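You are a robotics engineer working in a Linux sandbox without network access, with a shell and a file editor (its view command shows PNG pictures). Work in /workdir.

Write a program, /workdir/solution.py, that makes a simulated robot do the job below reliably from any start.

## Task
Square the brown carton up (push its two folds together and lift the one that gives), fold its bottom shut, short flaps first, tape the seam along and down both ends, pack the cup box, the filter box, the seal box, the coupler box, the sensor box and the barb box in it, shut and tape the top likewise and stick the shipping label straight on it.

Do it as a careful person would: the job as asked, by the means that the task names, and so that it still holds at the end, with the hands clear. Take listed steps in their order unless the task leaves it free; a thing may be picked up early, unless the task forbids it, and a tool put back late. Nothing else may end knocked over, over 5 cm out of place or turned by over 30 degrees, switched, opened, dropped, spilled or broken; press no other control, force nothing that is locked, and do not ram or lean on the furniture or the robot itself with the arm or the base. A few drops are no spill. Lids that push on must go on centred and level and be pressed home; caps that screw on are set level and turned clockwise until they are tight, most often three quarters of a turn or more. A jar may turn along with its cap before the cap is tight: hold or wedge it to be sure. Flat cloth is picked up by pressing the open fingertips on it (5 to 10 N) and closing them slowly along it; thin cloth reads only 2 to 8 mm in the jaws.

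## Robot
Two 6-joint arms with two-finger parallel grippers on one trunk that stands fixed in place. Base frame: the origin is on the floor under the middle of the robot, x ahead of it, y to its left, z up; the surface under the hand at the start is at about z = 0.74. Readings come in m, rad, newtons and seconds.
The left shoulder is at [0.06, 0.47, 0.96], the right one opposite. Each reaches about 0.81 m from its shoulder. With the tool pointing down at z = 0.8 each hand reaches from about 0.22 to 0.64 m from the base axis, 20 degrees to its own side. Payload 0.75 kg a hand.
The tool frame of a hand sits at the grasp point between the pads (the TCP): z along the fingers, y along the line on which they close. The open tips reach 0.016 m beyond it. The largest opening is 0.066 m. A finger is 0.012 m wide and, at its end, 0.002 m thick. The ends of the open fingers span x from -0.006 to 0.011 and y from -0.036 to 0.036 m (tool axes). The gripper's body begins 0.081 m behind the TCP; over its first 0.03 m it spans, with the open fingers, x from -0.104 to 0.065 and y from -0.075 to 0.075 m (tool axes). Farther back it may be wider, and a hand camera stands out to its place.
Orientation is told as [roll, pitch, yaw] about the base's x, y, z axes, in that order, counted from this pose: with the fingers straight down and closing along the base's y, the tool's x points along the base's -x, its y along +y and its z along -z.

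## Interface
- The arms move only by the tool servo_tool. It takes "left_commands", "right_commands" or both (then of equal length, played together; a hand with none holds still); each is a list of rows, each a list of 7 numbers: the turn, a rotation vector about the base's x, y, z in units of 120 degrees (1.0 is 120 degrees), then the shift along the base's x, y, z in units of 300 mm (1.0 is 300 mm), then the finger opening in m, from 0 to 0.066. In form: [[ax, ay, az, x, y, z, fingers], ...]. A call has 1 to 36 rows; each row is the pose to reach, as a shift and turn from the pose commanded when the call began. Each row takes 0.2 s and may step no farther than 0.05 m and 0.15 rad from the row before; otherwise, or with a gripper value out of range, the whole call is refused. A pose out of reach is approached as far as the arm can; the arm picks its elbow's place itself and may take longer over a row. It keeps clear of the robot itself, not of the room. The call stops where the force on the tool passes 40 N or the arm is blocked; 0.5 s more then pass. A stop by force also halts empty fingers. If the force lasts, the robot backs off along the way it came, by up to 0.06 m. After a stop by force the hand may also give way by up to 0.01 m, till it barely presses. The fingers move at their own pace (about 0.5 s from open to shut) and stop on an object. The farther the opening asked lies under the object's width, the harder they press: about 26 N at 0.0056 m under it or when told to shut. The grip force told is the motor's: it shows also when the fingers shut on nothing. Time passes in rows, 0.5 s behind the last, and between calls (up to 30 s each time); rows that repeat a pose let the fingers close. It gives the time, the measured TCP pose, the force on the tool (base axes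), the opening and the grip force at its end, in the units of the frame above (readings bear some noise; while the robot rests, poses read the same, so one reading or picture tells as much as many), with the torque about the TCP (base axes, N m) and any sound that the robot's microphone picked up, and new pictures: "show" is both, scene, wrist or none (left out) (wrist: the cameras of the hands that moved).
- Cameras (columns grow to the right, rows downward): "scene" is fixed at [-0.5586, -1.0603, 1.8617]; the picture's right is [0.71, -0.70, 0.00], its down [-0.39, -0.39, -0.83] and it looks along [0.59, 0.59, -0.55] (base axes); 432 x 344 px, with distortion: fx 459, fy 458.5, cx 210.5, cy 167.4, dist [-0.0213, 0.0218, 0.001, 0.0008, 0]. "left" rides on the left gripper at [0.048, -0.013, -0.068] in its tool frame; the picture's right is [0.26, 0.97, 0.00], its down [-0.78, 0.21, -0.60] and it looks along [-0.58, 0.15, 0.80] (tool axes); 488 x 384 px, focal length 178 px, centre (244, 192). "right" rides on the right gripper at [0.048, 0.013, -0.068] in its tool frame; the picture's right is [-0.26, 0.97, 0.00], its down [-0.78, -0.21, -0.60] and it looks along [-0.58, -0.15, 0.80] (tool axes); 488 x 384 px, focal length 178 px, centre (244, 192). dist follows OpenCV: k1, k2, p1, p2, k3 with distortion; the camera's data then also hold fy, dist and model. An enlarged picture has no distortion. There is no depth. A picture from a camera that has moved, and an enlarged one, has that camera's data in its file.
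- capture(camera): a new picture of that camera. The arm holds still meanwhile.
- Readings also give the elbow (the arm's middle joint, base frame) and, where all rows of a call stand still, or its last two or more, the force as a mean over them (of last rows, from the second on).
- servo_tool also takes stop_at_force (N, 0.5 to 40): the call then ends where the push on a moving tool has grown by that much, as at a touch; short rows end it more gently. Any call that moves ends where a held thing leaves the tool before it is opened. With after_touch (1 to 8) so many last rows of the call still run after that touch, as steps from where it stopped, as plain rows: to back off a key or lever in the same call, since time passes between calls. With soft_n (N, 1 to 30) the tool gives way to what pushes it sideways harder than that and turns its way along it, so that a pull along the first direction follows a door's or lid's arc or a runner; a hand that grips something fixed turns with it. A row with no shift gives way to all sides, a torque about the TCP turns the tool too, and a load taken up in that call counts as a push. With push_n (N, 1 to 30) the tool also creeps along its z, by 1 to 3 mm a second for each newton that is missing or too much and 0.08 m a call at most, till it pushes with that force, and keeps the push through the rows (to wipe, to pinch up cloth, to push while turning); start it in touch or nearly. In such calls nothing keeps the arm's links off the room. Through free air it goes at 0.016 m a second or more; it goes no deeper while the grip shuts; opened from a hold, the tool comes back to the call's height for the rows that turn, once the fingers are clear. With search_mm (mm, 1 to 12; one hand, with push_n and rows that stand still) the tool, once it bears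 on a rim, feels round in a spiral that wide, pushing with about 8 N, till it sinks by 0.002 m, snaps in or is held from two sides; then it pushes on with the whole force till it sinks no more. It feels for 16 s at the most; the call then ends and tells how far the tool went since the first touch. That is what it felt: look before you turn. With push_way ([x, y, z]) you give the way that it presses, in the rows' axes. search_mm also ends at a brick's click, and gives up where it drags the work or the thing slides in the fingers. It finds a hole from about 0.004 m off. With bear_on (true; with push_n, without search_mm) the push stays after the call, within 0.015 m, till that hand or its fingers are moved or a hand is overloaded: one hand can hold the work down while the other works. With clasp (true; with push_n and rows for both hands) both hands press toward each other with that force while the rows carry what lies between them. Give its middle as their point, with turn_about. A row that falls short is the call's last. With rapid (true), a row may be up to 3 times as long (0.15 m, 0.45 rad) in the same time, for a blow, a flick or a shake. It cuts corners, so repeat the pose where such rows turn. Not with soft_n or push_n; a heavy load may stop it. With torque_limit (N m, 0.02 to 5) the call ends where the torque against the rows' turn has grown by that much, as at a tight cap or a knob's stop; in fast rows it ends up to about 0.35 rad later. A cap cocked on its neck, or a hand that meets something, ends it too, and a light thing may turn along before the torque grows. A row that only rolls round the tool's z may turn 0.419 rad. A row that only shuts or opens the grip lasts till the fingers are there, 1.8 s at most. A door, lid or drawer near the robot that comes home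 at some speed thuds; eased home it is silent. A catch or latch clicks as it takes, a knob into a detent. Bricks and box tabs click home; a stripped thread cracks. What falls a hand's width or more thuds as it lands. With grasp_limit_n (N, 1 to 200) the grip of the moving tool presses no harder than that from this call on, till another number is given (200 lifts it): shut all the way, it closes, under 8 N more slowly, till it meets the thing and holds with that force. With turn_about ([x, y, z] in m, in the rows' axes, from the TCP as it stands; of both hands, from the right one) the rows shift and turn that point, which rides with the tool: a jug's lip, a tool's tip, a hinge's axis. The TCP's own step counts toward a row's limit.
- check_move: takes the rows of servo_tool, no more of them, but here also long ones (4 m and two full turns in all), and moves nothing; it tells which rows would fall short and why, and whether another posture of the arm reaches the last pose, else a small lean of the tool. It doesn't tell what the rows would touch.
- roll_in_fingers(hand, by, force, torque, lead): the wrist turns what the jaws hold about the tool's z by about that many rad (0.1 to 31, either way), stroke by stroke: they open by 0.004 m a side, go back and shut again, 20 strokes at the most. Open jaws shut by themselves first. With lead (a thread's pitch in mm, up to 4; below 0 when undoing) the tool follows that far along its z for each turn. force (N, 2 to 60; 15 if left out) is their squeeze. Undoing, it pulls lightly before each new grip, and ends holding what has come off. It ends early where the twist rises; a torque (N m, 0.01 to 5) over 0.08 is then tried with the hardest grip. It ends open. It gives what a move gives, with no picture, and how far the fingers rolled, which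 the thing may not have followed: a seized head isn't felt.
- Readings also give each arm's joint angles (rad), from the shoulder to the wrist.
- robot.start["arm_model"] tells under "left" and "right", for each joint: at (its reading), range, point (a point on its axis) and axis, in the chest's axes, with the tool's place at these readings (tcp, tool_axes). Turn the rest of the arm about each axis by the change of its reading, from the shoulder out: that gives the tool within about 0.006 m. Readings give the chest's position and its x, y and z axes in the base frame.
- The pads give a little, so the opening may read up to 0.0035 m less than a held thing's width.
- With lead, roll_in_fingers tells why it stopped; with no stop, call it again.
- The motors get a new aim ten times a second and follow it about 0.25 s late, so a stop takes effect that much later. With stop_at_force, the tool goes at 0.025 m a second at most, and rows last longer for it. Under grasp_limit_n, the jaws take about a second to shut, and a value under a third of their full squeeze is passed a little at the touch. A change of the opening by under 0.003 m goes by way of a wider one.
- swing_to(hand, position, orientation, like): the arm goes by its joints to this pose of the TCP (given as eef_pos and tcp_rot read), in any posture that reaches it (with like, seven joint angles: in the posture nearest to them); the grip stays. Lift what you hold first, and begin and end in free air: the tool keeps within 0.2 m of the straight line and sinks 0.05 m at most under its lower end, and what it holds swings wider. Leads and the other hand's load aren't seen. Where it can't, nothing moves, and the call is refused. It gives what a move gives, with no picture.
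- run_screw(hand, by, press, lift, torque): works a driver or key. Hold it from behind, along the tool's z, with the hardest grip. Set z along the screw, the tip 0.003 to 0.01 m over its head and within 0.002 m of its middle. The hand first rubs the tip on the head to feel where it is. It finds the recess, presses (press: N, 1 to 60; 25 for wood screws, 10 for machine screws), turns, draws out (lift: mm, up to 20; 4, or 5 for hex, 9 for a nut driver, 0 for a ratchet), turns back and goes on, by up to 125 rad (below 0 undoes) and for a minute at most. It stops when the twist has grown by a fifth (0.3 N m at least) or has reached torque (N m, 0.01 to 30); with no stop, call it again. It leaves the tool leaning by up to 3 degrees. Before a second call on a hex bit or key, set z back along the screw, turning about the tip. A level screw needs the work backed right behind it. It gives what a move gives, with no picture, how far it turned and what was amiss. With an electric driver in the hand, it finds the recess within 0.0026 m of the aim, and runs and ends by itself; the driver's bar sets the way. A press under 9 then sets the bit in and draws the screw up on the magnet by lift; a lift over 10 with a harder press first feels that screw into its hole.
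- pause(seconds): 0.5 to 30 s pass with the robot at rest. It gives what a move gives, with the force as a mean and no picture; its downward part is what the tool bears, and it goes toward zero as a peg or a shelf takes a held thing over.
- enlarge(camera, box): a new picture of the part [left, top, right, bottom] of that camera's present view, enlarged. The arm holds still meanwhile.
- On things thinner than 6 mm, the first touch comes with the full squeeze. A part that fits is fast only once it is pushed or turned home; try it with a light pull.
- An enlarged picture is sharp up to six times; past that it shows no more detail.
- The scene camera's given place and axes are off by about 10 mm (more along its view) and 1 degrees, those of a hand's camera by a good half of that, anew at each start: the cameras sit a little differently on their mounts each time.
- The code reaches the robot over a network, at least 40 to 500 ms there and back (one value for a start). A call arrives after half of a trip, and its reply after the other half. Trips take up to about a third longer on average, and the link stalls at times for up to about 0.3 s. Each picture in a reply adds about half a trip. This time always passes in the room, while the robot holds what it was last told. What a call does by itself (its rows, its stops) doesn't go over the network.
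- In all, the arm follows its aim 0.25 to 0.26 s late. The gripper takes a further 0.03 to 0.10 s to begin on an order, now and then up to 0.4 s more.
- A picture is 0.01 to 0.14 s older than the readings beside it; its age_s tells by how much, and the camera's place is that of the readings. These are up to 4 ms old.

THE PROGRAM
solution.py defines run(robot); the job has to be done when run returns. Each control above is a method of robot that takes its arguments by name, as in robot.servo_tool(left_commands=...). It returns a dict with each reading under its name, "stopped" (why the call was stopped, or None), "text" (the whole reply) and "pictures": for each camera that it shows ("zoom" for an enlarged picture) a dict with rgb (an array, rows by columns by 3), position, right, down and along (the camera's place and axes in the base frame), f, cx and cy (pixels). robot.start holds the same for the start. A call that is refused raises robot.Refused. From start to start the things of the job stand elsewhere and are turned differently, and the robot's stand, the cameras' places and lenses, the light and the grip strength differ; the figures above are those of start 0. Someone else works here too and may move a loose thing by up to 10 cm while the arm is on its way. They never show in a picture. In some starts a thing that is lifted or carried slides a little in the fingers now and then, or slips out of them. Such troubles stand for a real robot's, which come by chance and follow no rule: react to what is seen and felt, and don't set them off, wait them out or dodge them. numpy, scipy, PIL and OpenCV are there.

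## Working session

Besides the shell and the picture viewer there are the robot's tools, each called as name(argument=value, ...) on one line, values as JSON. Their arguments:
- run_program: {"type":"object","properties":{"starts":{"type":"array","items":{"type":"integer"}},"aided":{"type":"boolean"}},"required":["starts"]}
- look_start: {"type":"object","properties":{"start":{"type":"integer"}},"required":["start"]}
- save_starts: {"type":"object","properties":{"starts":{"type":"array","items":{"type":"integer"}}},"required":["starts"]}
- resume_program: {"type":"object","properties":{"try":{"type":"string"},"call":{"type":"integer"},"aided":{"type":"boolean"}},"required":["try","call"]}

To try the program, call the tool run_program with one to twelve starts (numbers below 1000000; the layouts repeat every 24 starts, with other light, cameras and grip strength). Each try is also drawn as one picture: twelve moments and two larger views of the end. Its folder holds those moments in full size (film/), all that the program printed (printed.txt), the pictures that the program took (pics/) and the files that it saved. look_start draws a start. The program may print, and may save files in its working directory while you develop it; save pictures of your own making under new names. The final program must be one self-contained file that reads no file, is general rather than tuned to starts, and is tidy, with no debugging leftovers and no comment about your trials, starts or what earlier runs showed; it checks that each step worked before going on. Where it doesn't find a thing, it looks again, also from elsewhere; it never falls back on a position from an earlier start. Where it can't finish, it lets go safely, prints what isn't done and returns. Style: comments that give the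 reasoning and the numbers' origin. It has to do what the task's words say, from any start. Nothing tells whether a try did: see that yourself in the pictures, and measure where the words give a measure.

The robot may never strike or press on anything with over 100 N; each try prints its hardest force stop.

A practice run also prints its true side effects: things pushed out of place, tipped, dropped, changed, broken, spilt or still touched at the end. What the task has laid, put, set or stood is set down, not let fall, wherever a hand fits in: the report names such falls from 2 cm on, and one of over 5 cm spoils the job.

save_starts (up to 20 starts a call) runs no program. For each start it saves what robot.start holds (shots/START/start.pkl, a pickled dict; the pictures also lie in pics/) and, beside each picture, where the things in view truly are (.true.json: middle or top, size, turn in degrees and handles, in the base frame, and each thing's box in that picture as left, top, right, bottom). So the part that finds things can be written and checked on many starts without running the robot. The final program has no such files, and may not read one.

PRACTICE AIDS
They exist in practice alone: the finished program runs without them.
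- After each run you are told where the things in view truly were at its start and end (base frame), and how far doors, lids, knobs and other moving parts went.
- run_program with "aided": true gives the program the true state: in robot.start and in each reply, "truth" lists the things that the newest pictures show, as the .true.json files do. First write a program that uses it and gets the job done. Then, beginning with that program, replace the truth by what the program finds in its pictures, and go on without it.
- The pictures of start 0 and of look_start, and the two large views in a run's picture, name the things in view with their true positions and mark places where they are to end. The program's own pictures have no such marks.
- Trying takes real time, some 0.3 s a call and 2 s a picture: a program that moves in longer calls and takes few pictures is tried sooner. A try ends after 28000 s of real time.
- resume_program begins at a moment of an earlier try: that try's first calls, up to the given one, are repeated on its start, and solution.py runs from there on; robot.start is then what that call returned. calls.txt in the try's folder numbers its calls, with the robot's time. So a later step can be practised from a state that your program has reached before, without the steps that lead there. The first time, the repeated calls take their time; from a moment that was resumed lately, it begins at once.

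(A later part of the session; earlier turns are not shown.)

```bash
cd /workdir && sed -n 330,620p src/50_job.py
```

```text
            M = turned(now.s, roll)
            middle = now.at(0, 0, 0.083 * cos(roll) + 0.128 * sin(roll))
            R = M @ now.leaning(side * (70 + 19.9 * share), 0, -UP)
            return Pose(middle + M @ now.way(side * END - 0.035 * slant, -0.005, 0.035), R, 0.055), now.s

        self.carry(hold, np.linspace(0, 1, 7), 5)
        self.carton, self.ceiling = Stand(*spot, UPSIDE_DOWN), UPSIDE_DOWN + FLAP

    def pinch(self, stand, end, angle, gap):
        """The fingers astride a short flap, from above and leaning a little toward the robot."""
        along = stand.way(-end * sin(angle), 0, cos(angle))
        return Pose(stand.on_short(end, angle, 0.05), axes(sin(15) * stand.n - cos(15) * along, -stand.n), gap)

    def pinch_short_flaps(self, paths):
        self.reach({arm: [backed(path[0], 0.06, gap=0.05)] + path for arm, path in paths.items()})
        self.move({arm: path[0]._replace(gap=0.05) for arm, path in paths.items()}, 0.02)
        self.move({arm: path[0] for arm, path in paths.items()}, rest=3)

    def release_flaps(self):
        self.grip(self.arms, 0.04)
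        self.move({arm: backed(arm.pose, 0.06) for arm in self.arms}, 0.02)

    def bring_to_gun(self):
        """Lifts the open carton by its short flaps to the taping place."""
        self.see_carton()
        start, spot, short = self.carton, self.taping_spot(), self.flaps[0]
        if (abs(start.spot - spot) < [.02, .02, 6]).all():
            return

        def hold(side, v):
            share, angle, lift = v
            return shifted(self.pinch(start.toward(spot, share), side, angle, 0), lift * UP)

        way = [(0, angle, 0) for angle in np.linspace(short, 0, 4)]
        way += [(share, 0, 0.012) for share in np.linspace(0, 1, 9)]
        way += [(1, 0, 0)]
        self.pinch_short_flaps(self.both(hold, way))
        self.ceiling = start.rim + FLAP
        self.move(self.both(hold, way), 0.008)
        self.release_flaps()
        self.carton, self.flaps[0] = Stand(*spot, start.rim), short / 2

    def turn_back(self):
        """Brings the taped carton's ends round to face the arms, the only way that both can roll it."""
        self.see_carton(shut=True)
        start, spot = self.carton, self.packing_spot()
        spot[:2] = max(spot[0], self.inside_edge(0.1)), max(spot[1], self.gun[1] + 0.3)

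        def hold(side, share):
            now = start.toward(spot, share)
            R = now.leaning(20 * side, -25 * (side < 0), side * now.s)
            return Pose(now.at(side * (END + 0.005), 0, -0.028), R, 0.03), now.s

        self.carry(hold, np.linspace(0, 1, 9), 4)
        self.carton = Stand(*spot, UPSIDE_DOWN)

    def turn_over(self):
        self.see_carton(shut=True)
        start, spot = Stand(*self.carton.spot, TABLE), self.packing_spot()
        before = 0.11  # height of the grip, which lies near the centre of gravity
        after = UPSIDE_DOWN + SKIN - TABLE - before

        def hold(side, share):
            now, roll = start.toward(spot, share), 180 * share
            height = 0.083 * sin(roll) + max(before * cos(roll), -after * cos(roll))
            tilt = ramp(share, [0, 1], [20, -30])  # keeps the wrists above the things on the table
            R = turned(now.s, roll) @ axes(now.way(-side * cos(tilt), 0, -sin(tilt)), UP)
            return Pose(now.at(side * END, 0, height + 0.04 * sin(roll)), R, 0.06), now.s

        self.carry(hold, np.linspace(0, 1, 13), 6)
        self.carton, self.flaps, self.ceiling = Stand(*spot, UPRIGHT), np.zeros(2), UPRIGHT + FLAP

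    # ------------------------------------------------------------ folding and taping

    def fold_short_flaps(self):
        """Pushes both short flaps down against each other; the right fingers then hold both."""
        c = self.carton

        def pushing(side, angle, off=0.0, force=CREASE):
            push = -force * c.way(side * cos(angle), 0, sin(angle))
            if side > 0:
                return Pose(c.on_short(1, angle, 0.055, off + 0.006, 0.02), c.leaning(42, 0, -UP), 0.05, push)
            R = c.leaning(ramp(angle, [0, 80], [0, -25]), ramp(angle, [20, 80], [-30, -21]), -c.n)
            return one_finger(c.on_short(-1, angle, 0.06, off + 0.003, 0.02), R, 0.06, -c.s, push)

        first = min(self.flaps[0], 0)
        arcs = self.both(pushing, (15, 30, 45, 60, 75, 88))
        self.reach({arm: [shifted(pushing(arm.side, first, 0.015, 0), 0.05 * UP)] + arcs[arm] for arm in self.arms})
        self.move(self.both(lambda side, off: pushing(side, first, off, 0), (0.015, 0)), 0.012)
        self.move(arcs, 0.006)
        R = self.right.pose.R
        self.move({self.right: [one_finger(c.at(0.045, 0.02, 0.018), R, 0.06, c.s, -CREASE * UP),
                                one_finger(c.at(0.05, 0.02), R, 0.06, c.s, -CREASE * UP)]}, 0.006)
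        self.move({self.left: [shifted(self.left.pose, c.way(*by), push=ZERO) for by in ((.02, 0, .03), (.12, 0, .06))],
                   self.right: self.right.pose._replace(push=-4 * UP)}, 0.02)

    def on_near_flap(self, angle, off=0.0, force=1.35 * CREASE):
        """The right fingers lie in their arm's own plane, so that the wrist can pass through straight."""
        c = self.carton
        point, lean = c.on_long(-1, angle, 0.06, 0.006 + off, 0.02), ramp(angle, [-45, 0], [70, 40])
        R = axes(sin(lean) * unit((point - self.right.shoulder) * [1, 1, 0]) - cos(lean) * UP, -UP)
        return Pose(point, R, 0.02, force * c.way(0, cos(angle), -sin(angle)))

    def fold_long_flaps(self):
        """Folds the near long flap shut over the short ones, and the far one part of the way.

        A crease is stiffer than the carton is heavy, so a lone push would only shove the carton.
        The left hand bends the far flap in a pinch, till it keeps the short ones down, and holds
        against the right hand's push on the near flap.
        """
        c, left, right, first, near = self.carton, self.left, self.right, self.flaps[1], self.on_near_flap

        def pinching(angle, gap=0.0, push=ZERO):
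            along = c.way(0, -sin(angle), cos(angle))
            R = axes(-cos(25) * c.s - sin(25) * along, -along)
            return Pose(c.on_long(1, angle, 0.048, 0, 0.08), R, gap, push)

        bend = [pinching(angle) for angle in np.linspace(first, 40, 8)]
        self.glide(left, [], [backed(bend[0], 0.07, gap=0.04)] + bend + [pinching(60)])
        self.move({left: pinching(first, 0.04)}, 0.018)
        self.grip([left], 0)
        self.move({left: bend}, 0.006)
        arc = [near(angle) for angle in np.linspace(first + 15, 90, 8)]
        self.move({right: backed(right.pose, 0.04)}, 0.015)
        self.glide(right, [c.at(0.02, -0.05, 0.125), near(first, 0.04).p + 0.06 * UP], [near(first, 0.03, 0)] + arc)
        self.move({left: [pinching(50), pinching(60)], right: near(first, 0, 0)}, 0.01)
        self.move({right: arc, left: [pinching(60, 0, -pose.push * [1, 1, 0]) for pose in arc]}, 0.006)
        self.flaps = np.array([88.0, 55.0])  # to which they would spring back
        self.move({left: [pinching(angle) for angle in (50, 40, 30)]}, 0.008)
        self.grip([left], 0.04)
        self.move({left: backed(left.pose, 0.07)}, 0.015)

    def refold_near_flap(self):
        """Once creased, a flap that has sprung back gives to a lone push."""
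        arc = [self.on_near_flap(angle, 0, ramp(angle, [50, 90], [0, CREASE])) for angle in range(30, 91, 10)]
        self.ceiling = self.carton.rim + FLAP
        self.park([self.left])
        self.reach({self.right: [shifted(arc[0], 0.04 * UP)] + arc})
        self.move({self.right: arc}, 0.006)

    def hold_seam(self):
        """Shuts the far flap, and has the left fingers take both long flaps over from the right ones."""
        c, left, right = self.carton, self.left, self.right

        def far(angle, off=0.0):
            return Pose(c.on_long(1, angle, 0.05, 0.006 + off, 0.08),
                        c.leaning(25, ramp(angle, [30, 90], [25, 8]), c.s), 0.01, -ramp(angle, [30, 90], [0, 5]) * UP)

        arc = [far(angle) for angle in range(30, 91, 10)]
        self.glide(left, [], [shifted(far(30, 0.03), c.way(0.06, 0, 0.03))] + arc)
        self.move({left: far(30, 0.03)}, 0.015)
        self.move({left: arc}, 0.006)
        # The far finger stays put while the other one crosses the seam and comes down beyond it.
        spot, R = c.at(0.08, 0.034, SKIN), left.pose.R
        self.move({left: [one_finger(spot, R, gap, c.n, -5 * UP) for gap in np.linspace(0.01, WIDE, 12)]})
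        self.move({left: one_finger(spot, c.leaning(40, 0, c.s), WIDE, c.n, -12 * UP)}, 0.005)
        self.move({right: [shifted(right.pose, c.way(*by), push=ZERO)
                           for by in ((0, -.03, .05), (-.1, -.05, .12))]}, 0.015)
        if abs(c.local(left.now().p)[2] - SKIN) > 0.012:
            raise Mishap('the flaps are not down')
        self.carton = Stand(*self.seek(
            'shut carton', [right], c.at(-0.02, 0), 0.27 * VANTAGES, 'card',
            lambda *spot: Stand(*spot, c.rim).faces(90, 90), c.spot, [.01, .01, 4], [.04, .04, 12], 0.7), c.rim)
        self.ceiling = c.rim + 0.01

    def take_gun(self):
        right = self.right
        self.see_gun()
        if self.gun_home is None:
            self.gun_home = self.gun
        grasp = Pose(np.r_[self.gun[:2], GUN_LEVEL + GUN_GRIP[2]], yawed(self.gun[2]) @ GUN_IN_HAND, 0.05)
        self.reach({right: [backed(grasp, 0.08), grasp]})
        self.move({right: grasp}, 0.015, rest=1)
        self.grip([right], 0)
        if not 0.012 < right.gap < 0.03:
            raise Mishap('the tape gun is not in the hand')
        right.holds, self.handle = 'tape gun', right.gap
        self.hold_gun(0, 0, 0, 0)
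        self.move({right: self.rearing(self.gun)}, 0.009)
        self.travel({right: Posture(GUN_RAISED, 0)}, TABLE)
        self.travel({right: Posture(GUN_READY, 0)}, FEEDER + 0.025)

    def hold_gun(self, *seat):
        """Tells the right arm where the gun sits in its fingers."""
        right, self.seat = self.right, np.array(seat, float)
        right.point, self.gun_axes = seated_gun(*seat)
        right.load = GUN_WEIGHT, right.point + self.gun_axes @ GUN_MIDDLE
        right.hull = np.vstack([HULL, right.point + GUN_HULL @ self.gun_axes.T])

    def see_seat(self):
        view, = self.look([self.right])
        self.hold_gun(*gun_seat(view, self.right.now(), self.seat))

    def wielding(self, roller, G, push=ZERO):
        """The hand's pose for this place of the roller and these axes of the gun."""
        R = G @ self.gun_axes.T
        return Pose(roller - R @ self.right.point, R, 0, push)

    def rearing(self, spot):
        """Poses that rear the gun up on its nose before it leaves the table.

        Lifted level, its weight would twist it round in any grip under 27 N.
        """
        nose = np.r_[spot[:2], GUN_LEVEL] + yawed(spot[2]) @ (GUN_HULL[0] - GUN_GRIP * [1, 1, 0])
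        poses = []
        for share in np.linspace(0, 1, 9):
            G = yawed(spot[2] - 35 * share ** 2) @ turned(EY, 45 * share) @ turned(EX, 60 * share)
            poses.append(self.wielding(nose - G @ GUN_HULL[0] - 0.004 * share * UP, G, -1.0 * UP))
        return poses + [shifted(poses[-1], [-0.02, 0, 0.08], push=ZERO)]

    def put_gun_back(self):
        right, way = self.right, self.rearing(self.gun_home)[::-1]
        if right.posture.q[5] > 0:
            self.travel({right: Posture(GUN_READY, 0)}, self.ceiling + 0.025)
        self.travel({right: Posture(GUN_RAISED, 0)}, FEEDER + 0.025)
        self.travel({right: Posture(right.solve(way[0]), 0)}, TABLE + 0.05)
        self.move({right: way}, 0.009)
        down = right.pose._replace(push=ZERO)
        right.unload()
        self.move({right: down}, rest=1)
        self.grip([right], 0.05)
        self.move({right: backed(right.pose, 0.08)}, 0.02)

    def roller(self, s, z, lean, push=ZERO):
        """The gun's roller in the seam's plane, with its handle leaning toward the left arm."""
        c = self.carton
        x, y = -c.way(sin(lean), 0, cos(lean)), c.way(-cos(lean), 0, sin(lean))
        return self.wielding(c.at(s, 0, z), np.column_stack([x, y, np.cross(x, y)]), push)

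    def feel_pry(self, way):
        """The fingers part by about 0.27 mm for each degree that the handle turns between them."""
        self.hold_gun(*self.seat[:3], way * max(0, self.right.gap - self.handle - 0.0002) / 0.00027)

    def roll(self, stations, inward):
        """Rolls through stations (s, z, lean) on one face of the carton, pressing inward.

        The tape takes from 4.3 N on. The arm presses as hard as meant only if it is aimed at the
        very spot where it is stopped, so the aim follows the face, and the gun as it gives way.
        """
        c, right, depth = self.carton, self.right, 0.0
        for s, z, lean in stations:
            push = ramp(abs(self.seat[3]), [8, 16, 26], [6, 5, 4.5]) * inward
            self.move({right: shifted(self.roller(s, z, lean, push), depth * inward)}, 0.004)
            p, R = right.now()[:2]
            self.feel_pry(np.sign(np.cross(push, R @ right.point) @ R[:, 2]))
            depth = np.clip((p + R @ right.point - c.at(s, 0, z)) @ inward, -0.015, 0.015)
            print(' <%.0f p%.0f F%.1f>' % (depth * 1e3, self.seat[3], -inward @ self.robot.last['right_contact_force']), end='')
        print()
        return depth

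    def ease(self):
        """Stops pressing, and takes back the turn by which the hand made up for the gun's."""
        right = self.right
        R = right.pose.R @ yawed(self.seat[3])
        self.move({right: right.pose._replace(R=R, push=ZERO)}, 0.006)
        self.feel_pry(np.sign(self.seat[3]))

    def run_tape(self):
        """Rolls the tape up the right end, along the seam and down the left end, and cuts it.

        On the ends the gun leans away from the wall, which shortens the lever that pries it from
        the fingers.
        """
        c, left, right, roller = self.carton, self.left, self.right, self.roller
        wall, top, leg = END + ROLLER, SKIN + ROLLER, -0.046
        self.travel({right: Posture(right.solve(roller(-wall - 0.02, 0.03, -40), -1), 0)}, c.rim + 0.01)
        self.see_seat()
        self.move({right: [roller(-wall - 0.012, leg, -45), roller(-wall, leg, -45)]}, 0.01)
        self.heard = ''
        start = self.roll([(-wall, z, -45) for z in (leg, leg, leg, -0.035, -0.02, -0.002)], c.s) - wall
        self.ease()
        self.move({right: [roller(start, 0.022, -35), roller(-0.107, 0.022, 5), roller(-0.107, top, 5)]}, 0.005)
        self.roll([(s, top, 5) for s in (-0.107, -0.107, -0.08, -0.04, 0)], -UP)
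        if self.heard.count('rip') < 3:
            raise Mishap('no tape came off the roll')
        # Half the seam holds the flaps now; the left hand makes way and steadies the carton.
        aside = Pose(c.at(0.02, 0.066, SKIN), c.leaning(25, 35, c.s), 0)
        self.roll([(0, top, -20)], -UP)
        self.move({left: [shifted(left.pose, up * UP, push=ZERO) for up in (0, 0.04)]}, 0.01)
        self.glide(left, [aside.p + c.way(0.06, 0.02, 0.04)], [shifted(aside, 0.02 * UP), aside])
        self.move({left: [aside, aside._replace(push=-12 * UP)]}, 0.01, rest=2)
        top -= self.roll([(s, top, lean) for s, lean in ((0, 10), (0.04, 12), (0.08, 20), (0.107, 25))], -UP)
        self.ease()
        steep = 67 if c.rim < UPSIDE_DOWN else 75  # the hand has to clear the robot's platform
        self.move({right: [roller(END + 0.016 * sin(a), top - ROLLER + 0.016 * cos(a), 30 + a / 2)
                           for a in range(0, 91, 15)] + [roller(wall, -0.006, 75)]}, 0.005)
        wall -= self.roll([(wall, z, ramp(z, [leg, -0.02], [steep, 75]))
                           for z in (-0.006, -0.006, -0.006, -0.02, -0.034, leg)], -c.s)
        self.ease()
        # Tipping the gun up brings its blade, 0.0266 m from the roller's axis, against the tape.
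        self.heard = ''
```

```bash
cd /workdir && sed -n 620,820p src/50_job.py
```

```text
        self.heard = ''
        self.move({right: [roller(wall + max(0, 0.0266 * cos(lean + 23) - ROLLER), leg, lean, -2.5 * c.s)
                           for lean in range(50, 29, -5)]}, 0.004)
        self.move({right: [roller(wall + 0.005, leg, 30), roller(wall + 0.025, leg, 30),
                           roller(wall + 0.03, 0.05, 24)]}, 0.006)
        self.move({right: roller(-0.1, 0.07, -20)}, 0.02)
        self.feel_pry(np.sign(self.seat[3]))
        self.see_seat()
        self.move({left: [backed(left.pose, 0), backed(left.pose, 0.06)]}, 0.012)

    def check_tape(self):
        """Looks along the seam from above both ends, between the fingers."""
        self.see_carton(shut=True)
        c = self.carton
        self.reach(self.both(lambda side, s: Pose(c.at(side * s, -0.014, 0.035), c.leaning(0, -22, side * c.s), WIDE),
                             [0.17]))
        if not all([taped(view, c) for view in self.look(self.arms)]):
            raise Mishap('the tape does not cover the whole seam')

    def shut_and_tape(self):
        self.see_carton()
        if self.flaps[1] < 30:
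            self.fold_short_flaps()
            self.fold_long_flaps()
        else:
            self.refold_near_flap()
        self.hold_seam()
        if not self.attempt('pick up the tape gun', self.take_gun, [self.right]):
            raise Mishap('the tape gun cannot be picked up')
        self.run_tape()
        self.put_gun_back()
        self.check_tape()

    # ------------------------------------------------------------ packing

    def spread_flaps(self):
        """Bends all four flaps outward: the hand is as wide as the opening."""
        self.see_carton()
        c = self.carton
        arcs = self.both(lambda side, angle: self.pinch(c, side, angle, 0.008),
                         [*np.linspace(self.flaps[0], -75, 6), -60, -45, -38])
        self.pinch_short_flaps(arcs)
        self.move(arcs, 0.007)
        self.release_flaps()

        def pushing(side, angle, off=0.0, force=4.0):
            return Pose(c.on_long(side, angle, 0.058, -0.005 - off, 0.005 * side),
                        c.leaning(35 * side, 0, side * c.s), 0.002, force * c.way(0, side * cos(angle), sin(angle)))

        arcs = self.both(pushing, (-15, -30, -45, -60, -75, -85))
        self.reach({arm: [shifted(pushing(arm.side, 0, 0.02, 0), 0.06 * UP)] + arcs[arm] for arm in self.arms})
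        self.move(self.both(lambda side, off: pushing(side, 0, off, 0), (0.02, 0)), 0.015)
        self.move(arcs, 0.006, rest=2)
        self.move(self.both(lambda side, angle: pushing(side, angle, 0.01, 0), (-60, -45, -20)), 0.01)
        self.move({arm: shifted(arm.pose, 0.07 * UP) for arm in self.arms})
        self.flaps = np.array([-33.0, -42.0])
        self.see_carton()
        if self.flaps.max() > -18:
            raise Mishap('the flaps do not stay spread')
        self.ceiling = UPRIGHT + FLAP * cos(self.flaps.max())
        self.park([self.right])

    def pack(self, name):
        left, c = self.left, self.carton
        row, file = divmod(list(BOXES).index(name), 2)
        s, n = -0.052 + 0.062 * row, 0.029 - 0.058 * file
        self.see_box(name)
        x, y, yaw = self.boxes[name]
        point, long_way = np.array([x, y, BOARD + 0.016]), yawed(yaw)[:, 0]
        # Near the carton the hand leans away from the flaps and turns its narrower side to them.
        away = (point - c.at(0.155, np.clip(c.local(point)[1], -HALF_WIDTH, HALF_WIDTH))) * [1, 1, 0]
        outward = (point - left.shoulder) * [1, 1, 0]  # and far out it leans to reach
        z = (-UP - ramp(norm(away), [.07, .12], [.27, 0]) * unit(away)
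             + ramp(norm(outward), [.57, .72], [0, .8]) * unit(outward))
        facing = -away if norm(away) < 0.14 else c.s - EX
        grasp = Pose(point, axes(z, long_way * np.sign(long_way @ facing)), 0.062)
        self.reach({left: [backed(grasp, 0.1), grasp]})
        self.move({left: grasp}, 0.02, rest=1)
        self.grip([left], 0.027)
        if not 0.031 < left.gap < 0.046:
            raise Mishap('the %s box is not in the hand' % name)
        left.holds, self.box_home = 'box', left.pose
        self.move({left: backed(left.pose, 0.12)}, 0.02)
        left.hull = np.vstack([HULL, [[.028, 0, .025], [-.028, 0, .025]]])
        self.set_box_down(Pose(c.at(s, n, TABLE + 0.027 - UPRIGHT), c.leaning(-170 * s, -250 * n, c.s), 0.027))
        spot, quality = find(self.look([left]), BOXES[name], small_box(BOXES[name]),
                             [*c.at(s, n)[:2], c.spot[2]], [.012, .012, 30], np.array([.024, .024, 30]))
        print('   packed', (1e3 * (c.local(spot) - [s, n, 0])[:2]).round(), round(spot[2] - c.spot[2]), round(quality, 2))
        if quality < 0.3:
            raise Mishap('the %s box is not in its place' % name)

    def set_box_down(self, place):
        left = self.left
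        self.reach({left: [backed(place, 0.18), place]})
        self.move({left: place}, 0.018, rest=1)
        left.unload()
        self.grip([left], 0.048)
        self.move({left: backed(left.pose, 0.17)})

    # ------------------------------------------------------------ the label

    def take_label(self):
        right = self.right
        self.see_label()
        middle, yaw = np.r_[self.label[:2], FEEDER - 0.005], self.label[2]
        pinch = on_label(middle, yaw, 12, 0.03)
        self.reach({right: [shifted(backed(pinch, 0.04), 0.09 * UP), pinch]})
        self.move({right: [backed(pinch, 0.04), pinch]}, 0.012)
        self.grip([right], 0)
        self.move({right: [on_label(middle + yawed(yaw) @ by, yaw, 12) for by in PEEL]}, 0.004)
        self.move({right: shifted(right.pose, 0.12 * UP)}, 0.015)

    def lay_label(self):
        c, left, right = self.carton, self.left, self.right
        middle, yaw = c.at(*LABEL_SPOT, SKIN), c.spot[2] - 180
        way = [on_label(middle + c.way(-ahead, 0, up), yaw, 36)
               for ahead, up in ((.028, .1), (.028, .058), (.012, .04), (.003, .02), (0, .004))]
        self.reach({right: way})
        self.move({right: way}, 0.005)
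        press = Pose(middle - 0.025 * c.s, c.leaning(20, 35, c.s), 0)
        self.reach({left: [backed(press, 0.07), press]})
        self.move({left: [press, press._replace(push=-8 * UP)]}, 0.01, rest=2)
        self.grip([right], 0.012)
        self.move({right: [shifted(right.pose, c.way(*by)) for by in ((.02, -.02, .012), (.028, -.028, .03))]}, 0.004)
        self.move({left: [backed(left.pose, 0), backed(left.pose, 0.07)]}, 0.012)
        self.park([left])

    def press_label(self):
        c, right = self.carton, self.right
        dabs = []
        for s, n in itertools.product((-.019, 0, .019), (-.027, -.009, .009, .027)):
            dab = Pose(c.at(*LABEL_SPOT, SKIN) + c.way(s, n), c.leaning(0, -12, -c.n), 0.055)
            dabs += [shifted(dab, 0.012 * UP), dab, *[dab._replace(push=-12 * UP)] * 3, dab, shifted(dab, 0.012 * UP)]
        self.reach({right: [shifted(dabs[0], 0.04 * UP), dabs[-1]]})
        self.move({right: dabs}, 0.012)
        self.move({right: backed(right.pose, 0.06)})

    def stick_label(self):
        self.see_carton(shut=True)
        self.take_label()
        self.lay_label()
        self.press_label()
        self.see_carton(shut=True)
        c = self.carton
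        middle = c.at(*LABEL_SPOT, SKIN)
        spot = self.seek('label', [self.right], middle, 0.15 * ABOVE, 'white',
                         lambda *v: flat_label(*v, middle[2]), [*middle[:2], c.spot[2]], [.02, .02, 15], [.06, .06, 30])
        print('   label', (1e3 * c.local(spot)[:2]).round(), round(spot[2] - c.spot[2], 1))

    def steps(self):
        return [('look over the table', self.survey), ('square the carton up', self.square_up),
                ('stand it bottom up', self.stand_up), ('bring it to the gun', self.bring_to_gun),
                ('shut and tape the bottom', self.shut_and_tape), ('bring it between the arms', self.turn_back),
                ('turn it over', self.turn_over), ('spread the top flaps', self.spread_flaps),
                *[('pack the %s box' % name, lambda name=name: self.pack(name)) for name in BOXES],
                ('bring it to the gun again', self.bring_to_gun), ('shut and tape the top', self.shut_and_tape),
                ('stick the label on', self.stick_label), ('take the hands away', lambda: self.park(self.arms))]

    # ------------------------------------------------------------ when a step fails

    def let_go(self, arms):
        """Eases off, puts back what is still held, and draws the hands clear."""
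        for arm in arms:
            if arm.holds and arm.gap < NARROWEST[arm.holds]:
                arm.unload()
        self.move({arm: arm.pose._replace(push=ZERO, gap=arm.pose.gap if arm.holds else max(arm.gap, 0.025))
                   for arm in arms}, rest=2)
        low = [arm for arm in arms if arm.pose.p[2] < self.ceiling + 0.02 and not arm.holds]
        if low:
            self.move({arm: backed(arm.pose, 0.05) for arm in low}, 0.01)
        if self.right.holds:
            self.put_gun_back()
        if self.left.holds:
            self.set_box_down(self.box_home)
        self.park(arms)
        for arm in arms:
            self.anchor(arm)

    def succeeds(self, name, step):
        try:
            step()
        except (Mishap, self.robot.Refused) as trouble:
            print('Trying to %s: %s.' % (name, trouble))
            return False
        return True

    def attempt(self, name, step, arms):
        for _ in range(3):
            if self.succeeds(name, step):
                return True
            if not any(self.succeeds('let go', lambda: self.let_go(arms)) for _ in range(3)):
                break
        return False


def run(robot):
    job = Job(robot)
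    steps = job.steps()
    while steps and job.attempt(*steps[0], job.arms):
        steps.pop(0)
    print('Not done: %s.' % '; '.join(name for name, _ in steps) if steps else 'Done.')
```

```bash
cd /workdir && cat src/20_calib.py src/30_vision.py src/40_things.py
```

```text
# ---------------------------------------------------------------- cameras

# Corners of a finger, in tool axes from its tip's inner face, with a small margin.
FINGER = np.array([[-.008, -.002, .002], [.012, -.002, .002], [-.008, .005, .002], [.012, .005, .002],
                   [-.024, -.002, -.1], [.02, -.002, -.08], [-.024, .055, -.1], [.02, .05, -.075]])

# Postures that spread every joint over its range while the poster and the table stay in sight.
# They suit both arms, which mirror each other, and keep each hand high on its own side.
CALIBRATION = np.array([
    [.8, .2, 1.1, 0, 1.8, .8], [-.3, .3, 2, 1.5, 1.2, .4], [.7, .4, 1.4, 2.7, -.4, -1.4],
    [.6, .4, 1.7, 2.8, .3, .2], [.7, .6, .9, 2.5, -1.4, 1], [1, -.1, 2.1, 1.7, -.4, 1.2],
    [.6, .4, 1.8, -.4, -.3, 2.5], [-.3, .2, 2, -1.8, -1.1, 1.7], [.4, .4, 1.5, -2, -.9, 1.4],
    [.7, 0, 2, -.5, .2, 1.5], [1.1, -.1, 2.2, -1.7, 1, .3], [.9, .2, 2.1, -1.7, .9, -.8],
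    [.2, .3, 1.6, -2, -.9, -2.4], [1.1, 0, 1.7, 2.5, -1.1, -2.7], [.3, -.1, 1.6, -.1, 1.4, .3]])
# What is to be expected of the six joint offsets (rad) and the camera's shift (m) and turn (rad).
DOUBT = np.array([.035, .012, .012, .045, .045, .045] + [.004] * 3 + [.005] * 3)


class View:
    """A picture from a hand's camera."""

    def __init__(self, arm, picture):
        self.arm, self.reading, self.rgb = arm, arm.reading, picture['rgb']
        self.f, self.centre = picture['f'], np.array([picture['cx'], picture['cy']]) - 0.5
        p, R = arm.chain(self.reading)[:2]
        self.seat = R.T @ (picture['position'] - p)
        self.seat_axes = R.T @ np.column_stack([picture[way] for way in ('right', 'down', 'along')])
        self.locate()
        p, R = arm.now()[:2]
        self.clear = np.ones(self.rgb.shape[:2], np.uint8)  # where the fingers hide nothing
        for side in (1, -1):
            corners = self.project(p + (FINGER + [0, arm.gap / 2, 0]) * [1, side, 1] @ R.T)
            cv2.fillConvexPoly(self.clear, cv2.convexHull(corners.astype(np.int32)), 0)

    def locate(self):
        arm = self.arm
        p, R = arm.chain(self.reading + arm.offset)[:2]
        self.origin = p + R @ (self.seat + arm.mount[:3])
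        self.axes = R @ Rotation.from_rotvec(arm.mount[3:]).as_matrix() @ self.seat_axes

    def project(self, points):
        seen = (points - self.origin) @ self.axes
        return self.centre + self.f * seen[..., :2] / np.maximum(seen[..., 2:], 0.004)


def features(view):
    """Rays (in camera axes) to the distinct spots of a picture, and their RootSIFT descriptors."""
    grey = cv2.cvtColor(view.rgb, cv2.COLOR_RGB2GRAY)
    grey = cv2.convertScaleAbs(grey, alpha=220 / np.percentile(grey, 98))
    spots, looks = cv2.SIFT_create(800, contrastThreshold=0.025).detectAndCompute(
        grey, cv2.erode(view.clear, np.ones((15, 15))))
    if len(spots) < 2:
        return np.tile(UP, (2, 1)), np.zeros((2, 128))
    # SIFT doubles the picture, which shifts its spots by a quarter of a pixel.
    across = (np.array([spot.pt for spot in spots]) - 0.25 - view.centre) / view.f
    return unit(np.c_[across, np.ones(len(spots))]), np.sqrt(looks / looks.sum(1, keepdims=True))


def calibrate(arms, views):
    """Sets the joint offsets and camera mounts so that all rays to one and the same spot meet.

    The shoulders' known places and the links' lengths give the frame and the scale.
    Returns the largest doubt (rad) that is left in a joint offset.
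    """
    found = [features(view) for view in views]
    matches = []
    for i, (rays, looks) in enumerate(found):
        for j, (other_rays, other_looks) in enumerate(found[:i]):
            distance = 1 - looks @ other_looks.T
            best = distance.argmin(1)
            nearest, second = np.partition(distance, 1, axis=1)[:, :2].T
            good = (nearest < 0.6 * second) & (distance.argmin(0)[best] == np.arange(len(best)))
            matches += [(i, j, rays[k], other_rays[best[k]]) for k in np.flatnonzero(good)]
    if len(matches) < 200:
        return np.inf
    i, j, rays, other_rays = map(np.array, zip(*matches))

    def misses(x):
        for arm, values in zip(arms, x.reshape(2, 12) * DOUBT):
            arm.offset, arm.mount = values[:6], values[6:]
        for view in views:
            view.locate()
        origins, turns = np.array([v.origin for v in views]), np.array([v.axes for v in views])
        a, b = np.einsum('nij,nj->ni', turns[i], rays), np.einsum('nij,nj->ni', turns[j], other_rays)
        base = origins[i] - origins[j]
        across_a, across_b = np.cross(base, a), np.cross(base, b)
        return views[0].f * (across_a * b).sum(1) / np.sqrt((across_a ** 2 + across_b ** 2).sum(1))

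    x = np.zeros(24)
    for tolerance in np.geomspace(12, 0.5, 16):  # in pixels; false matches drop out as it narrows
        miss = misses(x)
        slope = np.column_stack([misses(x + nudge) - miss for nudge in 1e-3 * np.eye(24)]) / 1e-3
        step = np.zeros(24)
        for _ in range(4):
            weight = 1 / (tolerance * (1 + ((miss + slope @ step) / tolerance) ** 2)) ** 2
            normal = slope.T * weight @ slope + np.eye(24)
            step = -np.linalg.solve(normal, slope.T * weight @ miss + x)
        x += step
    misses(x)
    return (np.sqrt(np.diag(np.linalg.inv(normal))).reshape(2, 12) * DOUBT)[:, :5].max()


# ---------------------------------------------------------------- finding things

# Hue (degrees in the plane of red less green and green less blue), and the saturations between
# which a pixel goes from not having the colour to having it.
HUES = {'card': (49, .02, .085), 'red': (3, .08, .2), 'yellow': (77, .1, .2), 'green': (170, .09, .15),
        'blue': (249, .15, .22)}
BOXES = {'cup': 'green', 'filter': 'white', 'seal': 'black', 'coupler': 'blue', 'sensor': 'red',
         'barb': 'yellow'}


def grey_of(views):
    """The typical colour of what is bright and pale, mostly the table."""
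    pixels = np.concatenate([view.rgb[view.clear > 0][::17] for view in views]).astype(float)
    return np.median(pixels[(pixels.min(1) > 0.7 * pixels.max(1)) & (pixels.max(1) > 80)], axis=0)


def evidence(view, colour):
    """For each pixel: how far it has the colour, times its say; and its say."""
    r, g, b = cv2.split(((view.rgb + 1.0) / view.arm.grey).astype(np.float32))
    light = (r + g + b) / 3
    chroma = (r - g + 1j * (g - b)) / (3 * light + 0.03)
    say = view.clear

    def disc(width):
        size = 1 + 2 * round(width / 2 * view.f / max(0.1, view.origin[2] - TABLE - 0.04))
        return cv2.getStructuringElement(cv2.MORPH_ELLIPSE, (size, size))

    if colour == 'black':
        has = ramp(light, [.36, .58], [1, 0]) * ramp(abs(chroma), [.05, .11], [1, 0])
    elif colour == 'white':  # in light or shade, the table has about 0.7 of a white thing's brightness
        brightest = np.maximum(cv2.dilate(cv2.blur(light, (3, 3)), disc(0.04)), 0.8)
        has = ramp(light / brightest, [.7, .9], [0, 1]) * ramp(abs(chroma), [.04, .09], [1, 0])
    else:
        hue, faint, full = HUES[colour]
        chroma = chroma * np.exp(-1j * np.radians(hue))
        has = ramp(chroma.real, [faint, full], [0, 1]) * ramp(abs(np.angle(chroma, deg=True)), [16, 28], [1, 0])
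        has = has * ramp(light, [.12, .2], [0, 1])
        if colour == 'card':  # what it surrounds, such as the packed boxes, belongs to the carton
            has[binary_fill_holes(has > 0.5) & (has <= 0.5)] = 1
        coloured = ramp(abs(chroma), [.1, .16], [0, 1]) * ramp(light, [.12, .2], [0, 1])
        # Dark grey has little say, as it may be an arm in front of the thing.
        say = say * np.maximum.reduce([has, coloured, ramp(light, [.3, .6], [.05, 1])])
    if colour in BOXES.values():  # lettering, some 10 mm high, is no hole in a thing: fill it in
        has = cv2.morphologyEx(has, cv2.MORPH_CLOSE, disc(0.011))
    return np.dstack([has * say, say]).astype(np.float32)


def contrast(faces, views, maps):
    """How much more of a colour lies within the outline of these faces than in a rim round it."""
    sums = np.zeros((2, 2))
    for view, layers in zip(views, maps):
        outlines = [view.project(face) for face in faces]
        corners = np.concatenate(outlines)
        low = np.maximum(corners.min(0) - 6, 0).astype(int)
        high = np.clip(corners.max(0) + 7, low, layers.shape[1::-1]).astype(int)
        part = layers[low[1]:high[1], low[0]:high[0]]
        if part.size:
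            inside = np.zeros(part.shape[:2], np.uint8)
            for outline in outlines:
                cv2.fillConvexPoly(inside, ((outline - low) * 16).astype(np.int32), 1, cv2.LINE_8, 4)
            rim = cv2.dilate(inside, np.ones((9, 9), np.uint8)) - inside
            for total, mask in zip(sums, (inside, rim)):
                total += np.array(cv2.mean(part, mask)[:2]) * cv2.countNonZero(mask)
    # The constants count against a place of which hardly anything is seen.
    return sums[0, 0] / (sums[0, 1] + 60) - (sums[1, 0] + 20) / (sums[1, 1] + 20)


def find(views, colour, shape, guess, pitch, span=0):
    """Fits the outline of shape(*values) to a colour. Returns the values and their contrast.

    The best few points of a grid of this pitch, which reaches span either way, are refined.
    """
    maps = [evidence(view, colour) for view in views]
    guess, pitch = np.array(guess, float), np.array(pitch, float)

    def misfit(x):
        return -contrast(shape(*(guess + x * pitch)), views, maps)

    def refine(x, size):
        simplex = np.vstack([x, x + size * np.eye(len(x))])
        return minimize(misfit, x, method='Nelder-Mead',
                        options={'initial_simplex': simplex, 'xatol': abs(size) / 20, 'fatol': 1}).x

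    counts = np.round(span / pitch).astype(int)
    grid = np.array(list(itertools.product(*(range(-n, n + 1) for n in counts))), float)
    best = min((refine(x, 0.7) for x in sorted(grid, key=misfit)[:4]), key=misfit)
    best = refine(refine(best, -0.5), 0.2)
    return guess + best * pitch, -misfit(best)


def table_edge(views):
    """The table's near edge as (x at y = 0, slope): the line with the darker floor all along it."""
    y = np.linspace(-0.5, 0.6, 56)

    def step(line):
        points = np.c_[line[0] + line[1] * y, y, np.full_like(y, TABLE)]
        ratios = []
        for view in views:
            u, v = view.project(np.array([points - 0.008 * EX, points + 0.008 * EX])).round().astype(int).T
            seen = ((u >= 0) & (u < view.clear.shape[1]) & (v >= 0) & (v < view.clear.shape[0])).all(1)
            u, v = u[seen], v[seen]
            light = view.rgb[v, u].sum(2)[view.clear[v, u].all(1)] + 60.0
            ratios += list(np.clip(light[:, 1] / light[:, 0] - 1, -0.3, 0.3))
        return sum(ratios) / (len(ratios) + 20)

    return max(itertools.product(np.arange(0.17, 0.48, 0.005), np.arange(-0.2, 0.21, 0.02)), key=step)


def prism(outline, low, high):
    """The faces of an upright prism."""
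    top, bottom = (np.c_[outline, np.full(len(outline), z)] for z in (high, low))
    return [top] + [np.array([top[i - 1], top[i], bottom[i], bottom[i - 1]]) for i in range(len(top))]


def oblong(length, width):
    return np.array([[1, 1], [-1, 1], [-1, -1], [1, -1]]) * [length / 2, width / 2]


def placed(faces, x, y, yaw):
    R = yawed(yaw)
    return [face @ R.T + [x, y, 0] for face in faces]


# ---------------------------------------------------------------- the things of the job

# The carton: half its length and width between the walls' middles, half the card's thickness,
# and a flap's length. The short flaps hinge a little below the rim, to lie under the long ones.
HALF_LENGTH, HALF_WIDTH, SKIN, FLAP, SHORT_DROP = 0.1115, 0.0815, 0.002, 0.08, 0.0055
END = HALF_LENGTH + SKIN
UPRIGHT = TABLE + 0.096          # height of the rim when it stands on its shut bottom
UPSIDE_DOWN = UPRIGHT + 0.0805   # and when it stands on its open top flaps

BOX = np.array([0.056, 0.04, 0.035])
BOARD = TABLE + 0.008
LABEL_LENGTH, LABEL_WIDTH, FEEDER = 0.114, 0.076, TABLE + 0.075

# The tape gun, from the middle of its roller: x toward the nose, y toward the blade's side,
# z up as it lies. It is held by the front of its handle, near its centre of gravity.
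ROLLER, GUN_LEVEL, GUN_WEIGHT = 0.012, TABLE + 0.029, 3.45
GUN_GRIP, GUN_MIDDLE, GUN_ROLL = np.array([[-.183, .034, -.01], [-.125, .045, 0], [-.107, .058, 0]])
GUN_HUB = np.array([-.13, .058, .0235])  # the part of it that the hand's camera sees
GUN_IN_HAND = np.diag([1.0, -1.0, -1.0])
RING = np.c_[cos(np.arange(0, 360, 10)), sin(np.arange(0, 360, 10))]
GUN_RED = (prism(oblong(0.13, 0.021) + [-0.2325, 0.034], -0.013, 0.013)
           + prism(0.037 * RING + GUN_ROLL[:2], 0, 0.0235)[:1])
GUN_HULL = np.array([[x, y, z] for x, y in ((.012, -.012), (.012, .03), (-.107, .115), (-.3, .034))
                     for z in (-.029, .029)])


class Stand:
    """Where the carton stands.

    s runs along the seam toward the left arm, n across it away from the robot, z up from the rim.
    A flap's angle is 0 when it stands straight up and 90 when it is shut.
    """

    def __init__(self, x, y, azimuth, rim):
        self.spot, self.rim = np.array([x, y, azimuth]), rim
        self.s = yawed(azimuth)[:, 0]
        self.n = np.cross(self.s, UP)

    def way(self, s, n, z=0.0):
        return s * self.s + n * self.n + z * UP

    def at(self, s, n, z=0.0):
        return np.r_[self.spot[:2], self.rim] + self.way(s, n, z)

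    def local(self, point):
        return (point - self.at(0, 0)) @ np.column_stack([self.s, self.n, UP])

    def toward(self, spot, t):
        return Stand(*(self.spot + t * (spot - self.spot)), self.rim)

    def leaning(self, to_s, to_n, x):
        """Tool axes that point down with the wrist leaning by these angles along s and n."""
        return axes(-self.way(sin(to_s) / cos(to_s), sin(to_n) / cos(to_n), 1), x)

    def on_short(self, end, angle, out, off=0.0, n=0.0):
        """A point this far out from the crease of a short flap, and off its outer side."""
        return self.at(end * (HALF_LENGTH - out * sin(angle) + off * cos(angle)), n,
                       out * cos(angle) + off * sin(angle) - SHORT_DROP)

    def on_long(self, side, angle, out, off=0.0, s=0.0):
        return self.at(s, side * (HALF_WIDTH - out * sin(angle) + off * cos(angle)),
                       out * cos(angle) + off * sin(angle))

    def faces(self, short, long):
        faces = placed(prism(oblong(2 * END, 2 * (HALF_WIDTH + SKIN)), TABLE, self.rim), *self.spot)
        corners = ((0, 1), (0, -1), (FLAP, -1), (FLAP, 1))
        for k in (1, -1):
            faces.append(np.array([self.on_short(k, short, out, 0, i * (HALF_WIDTH - SKIN)) for out, i in corners]))
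            faces.append(np.array([self.on_long(k, long, out, 0, i * HALF_LENGTH) for out, i in corners]))
        return faces


def sleeve(x, y, azimuth, shear):
    """The carton lying on its front wall, whose middle is given; the end walls rise by shear."""
    lying = Stand(x, y, azimuth, TABLE + SKIN)
    rise = 2 * HALF_WIDTH * lying.way(-cos(shear), 0, sin(shear)) + 2 * SKIN * UP
    folds = [lying.at(END, 0), lying.at(END, 0) + rise, lying.at(-END, 0) + rise, lying.at(-END, 0)]
    half = (UPSIDE_DOWN + FLAP - TABLE) / 2 * lying.n
    return [np.array([a + half, a - half, b - half, b + half]) for a, b in zip(folds, folds[1:] + folds)]


def small_box(colour):
    """The shape of a box on the board. Of the white one only the top stands out."""
    faces = prism(oblong(*BOX[:2]), BOARD, BOARD + BOX[2])[:1 if colour == 'white' else None]
    return lambda x, y, yaw: placed(faces, x, y, yaw)


def lying_gun(x, y, yaw):
    """The gun's red parts; x and y are those of the place where it is gripped."""
    return placed([face + [-GUN_GRIP[0], -GUN_GRIP[1], GUN_LEVEL] for face in GUN_RED], x, y, yaw)


def seated_gun(forward, deeper, droop, pry):
    """The roller's place and the gun's axes in the hand.

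    The hub has slid by forward and deeper, the nose has sunk by droop, and the handle has pried
    the fingers apart by turning between them.
    """
    G = turned(EY, -droop) @ GUN_IN_HAND
    roller = GUN_IN_HAND @ (GUN_HUB - GUN_GRIP) + [forward, 0, deeper] - G @ GUN_HUB
    return yawed(pry) @ roller, yawed(pry) @ G


def gun_seat(view, hand, seat):
    """Measures how the gun sits in the hand, from its hub and the end of its handle."""
    *slid, droop, pry = seat
    view.clear = np.uint8(np.indices(view.clear.shape)[0] < 0.55 * len(view.clear))

    def held(points, *values):
        roller, G = seated_gun(*values, pry)
        return hand.p + (roller + points @ G.T) @ hand.R.T

    for _ in range(2):
        slid, quality = find([view], 'red', lambda *v: [held(face, *v, droop) for face in GUN_RED],
                             slid, [.005, .005], .015)
        # Glare can whiten the handle, so its end is the first sharp step in colour along it.
        a, b = view.project(held(np.array([[-.22, .034, .013], [-.5, .034, .013]]), *slid, 0))
        line = np.clip(np.linspace(a, b, int(norm(b - a))), 0, np.array(view.clear.shape[::-1]) - 1)
        u, v = line.round().astype(int).T
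        colours = cv2.blur(view.rgb.astype(float), (5, 1))[v, u]
        steps = norm(colours[2:] - colours[:-2], axis=1)
        first = np.argmax(steps >= min(20, steps.max()))
        end = v[first + 1 + steps[first:first + 5].argmax()]
        droop = min(np.arange(-30, 45, 0.25), key=lambda angle: abs(
            view.project(held(np.array([-.296, .034, .012]), *slid, angle))[1] - end))
    if quality < 0.6 or abs(droop) > 20:
        raise Mishap('the tape gun has shifted in the fingers')
    return *slid, droop, pry


def taped(view, carton):
    """Whether the seam differs in tint from the card beside it, all along this arm's half of it."""
    side = view.arm.side
    stations = ([(side * s, SKIN) for s in np.arange(0, 0.101, 0.0125)]
                + [(side * END, z) for z in (-0.012, -0.022, -0.032)])
    points = np.array([[carton.at(s, n, z) for n in (-.01, .01, -.036, .036)] for s, z in stations])
    u, v = np.clip(view.project(points), 0, np.array(view.clear.shape[::-1]) - 1).round().astype(int).T
    tint = np.log(cv2.blur(view.rgb + 4.0, (5, 3))[v, u])
    difference = (tint[:2] - tint[2:]).mean(0).std(1)
    print('   tape', (100 * difference).round().astype(int), view.clear[v, u].mean().round(2))
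    return (difference > 0.025).all()


def flat_label(x, y, yaw, height=FEEDER):
    return placed(prism(oblong(LABEL_LENGTH, LABEL_WIDTH), 0, height)[:1], x, y, yaw)
```

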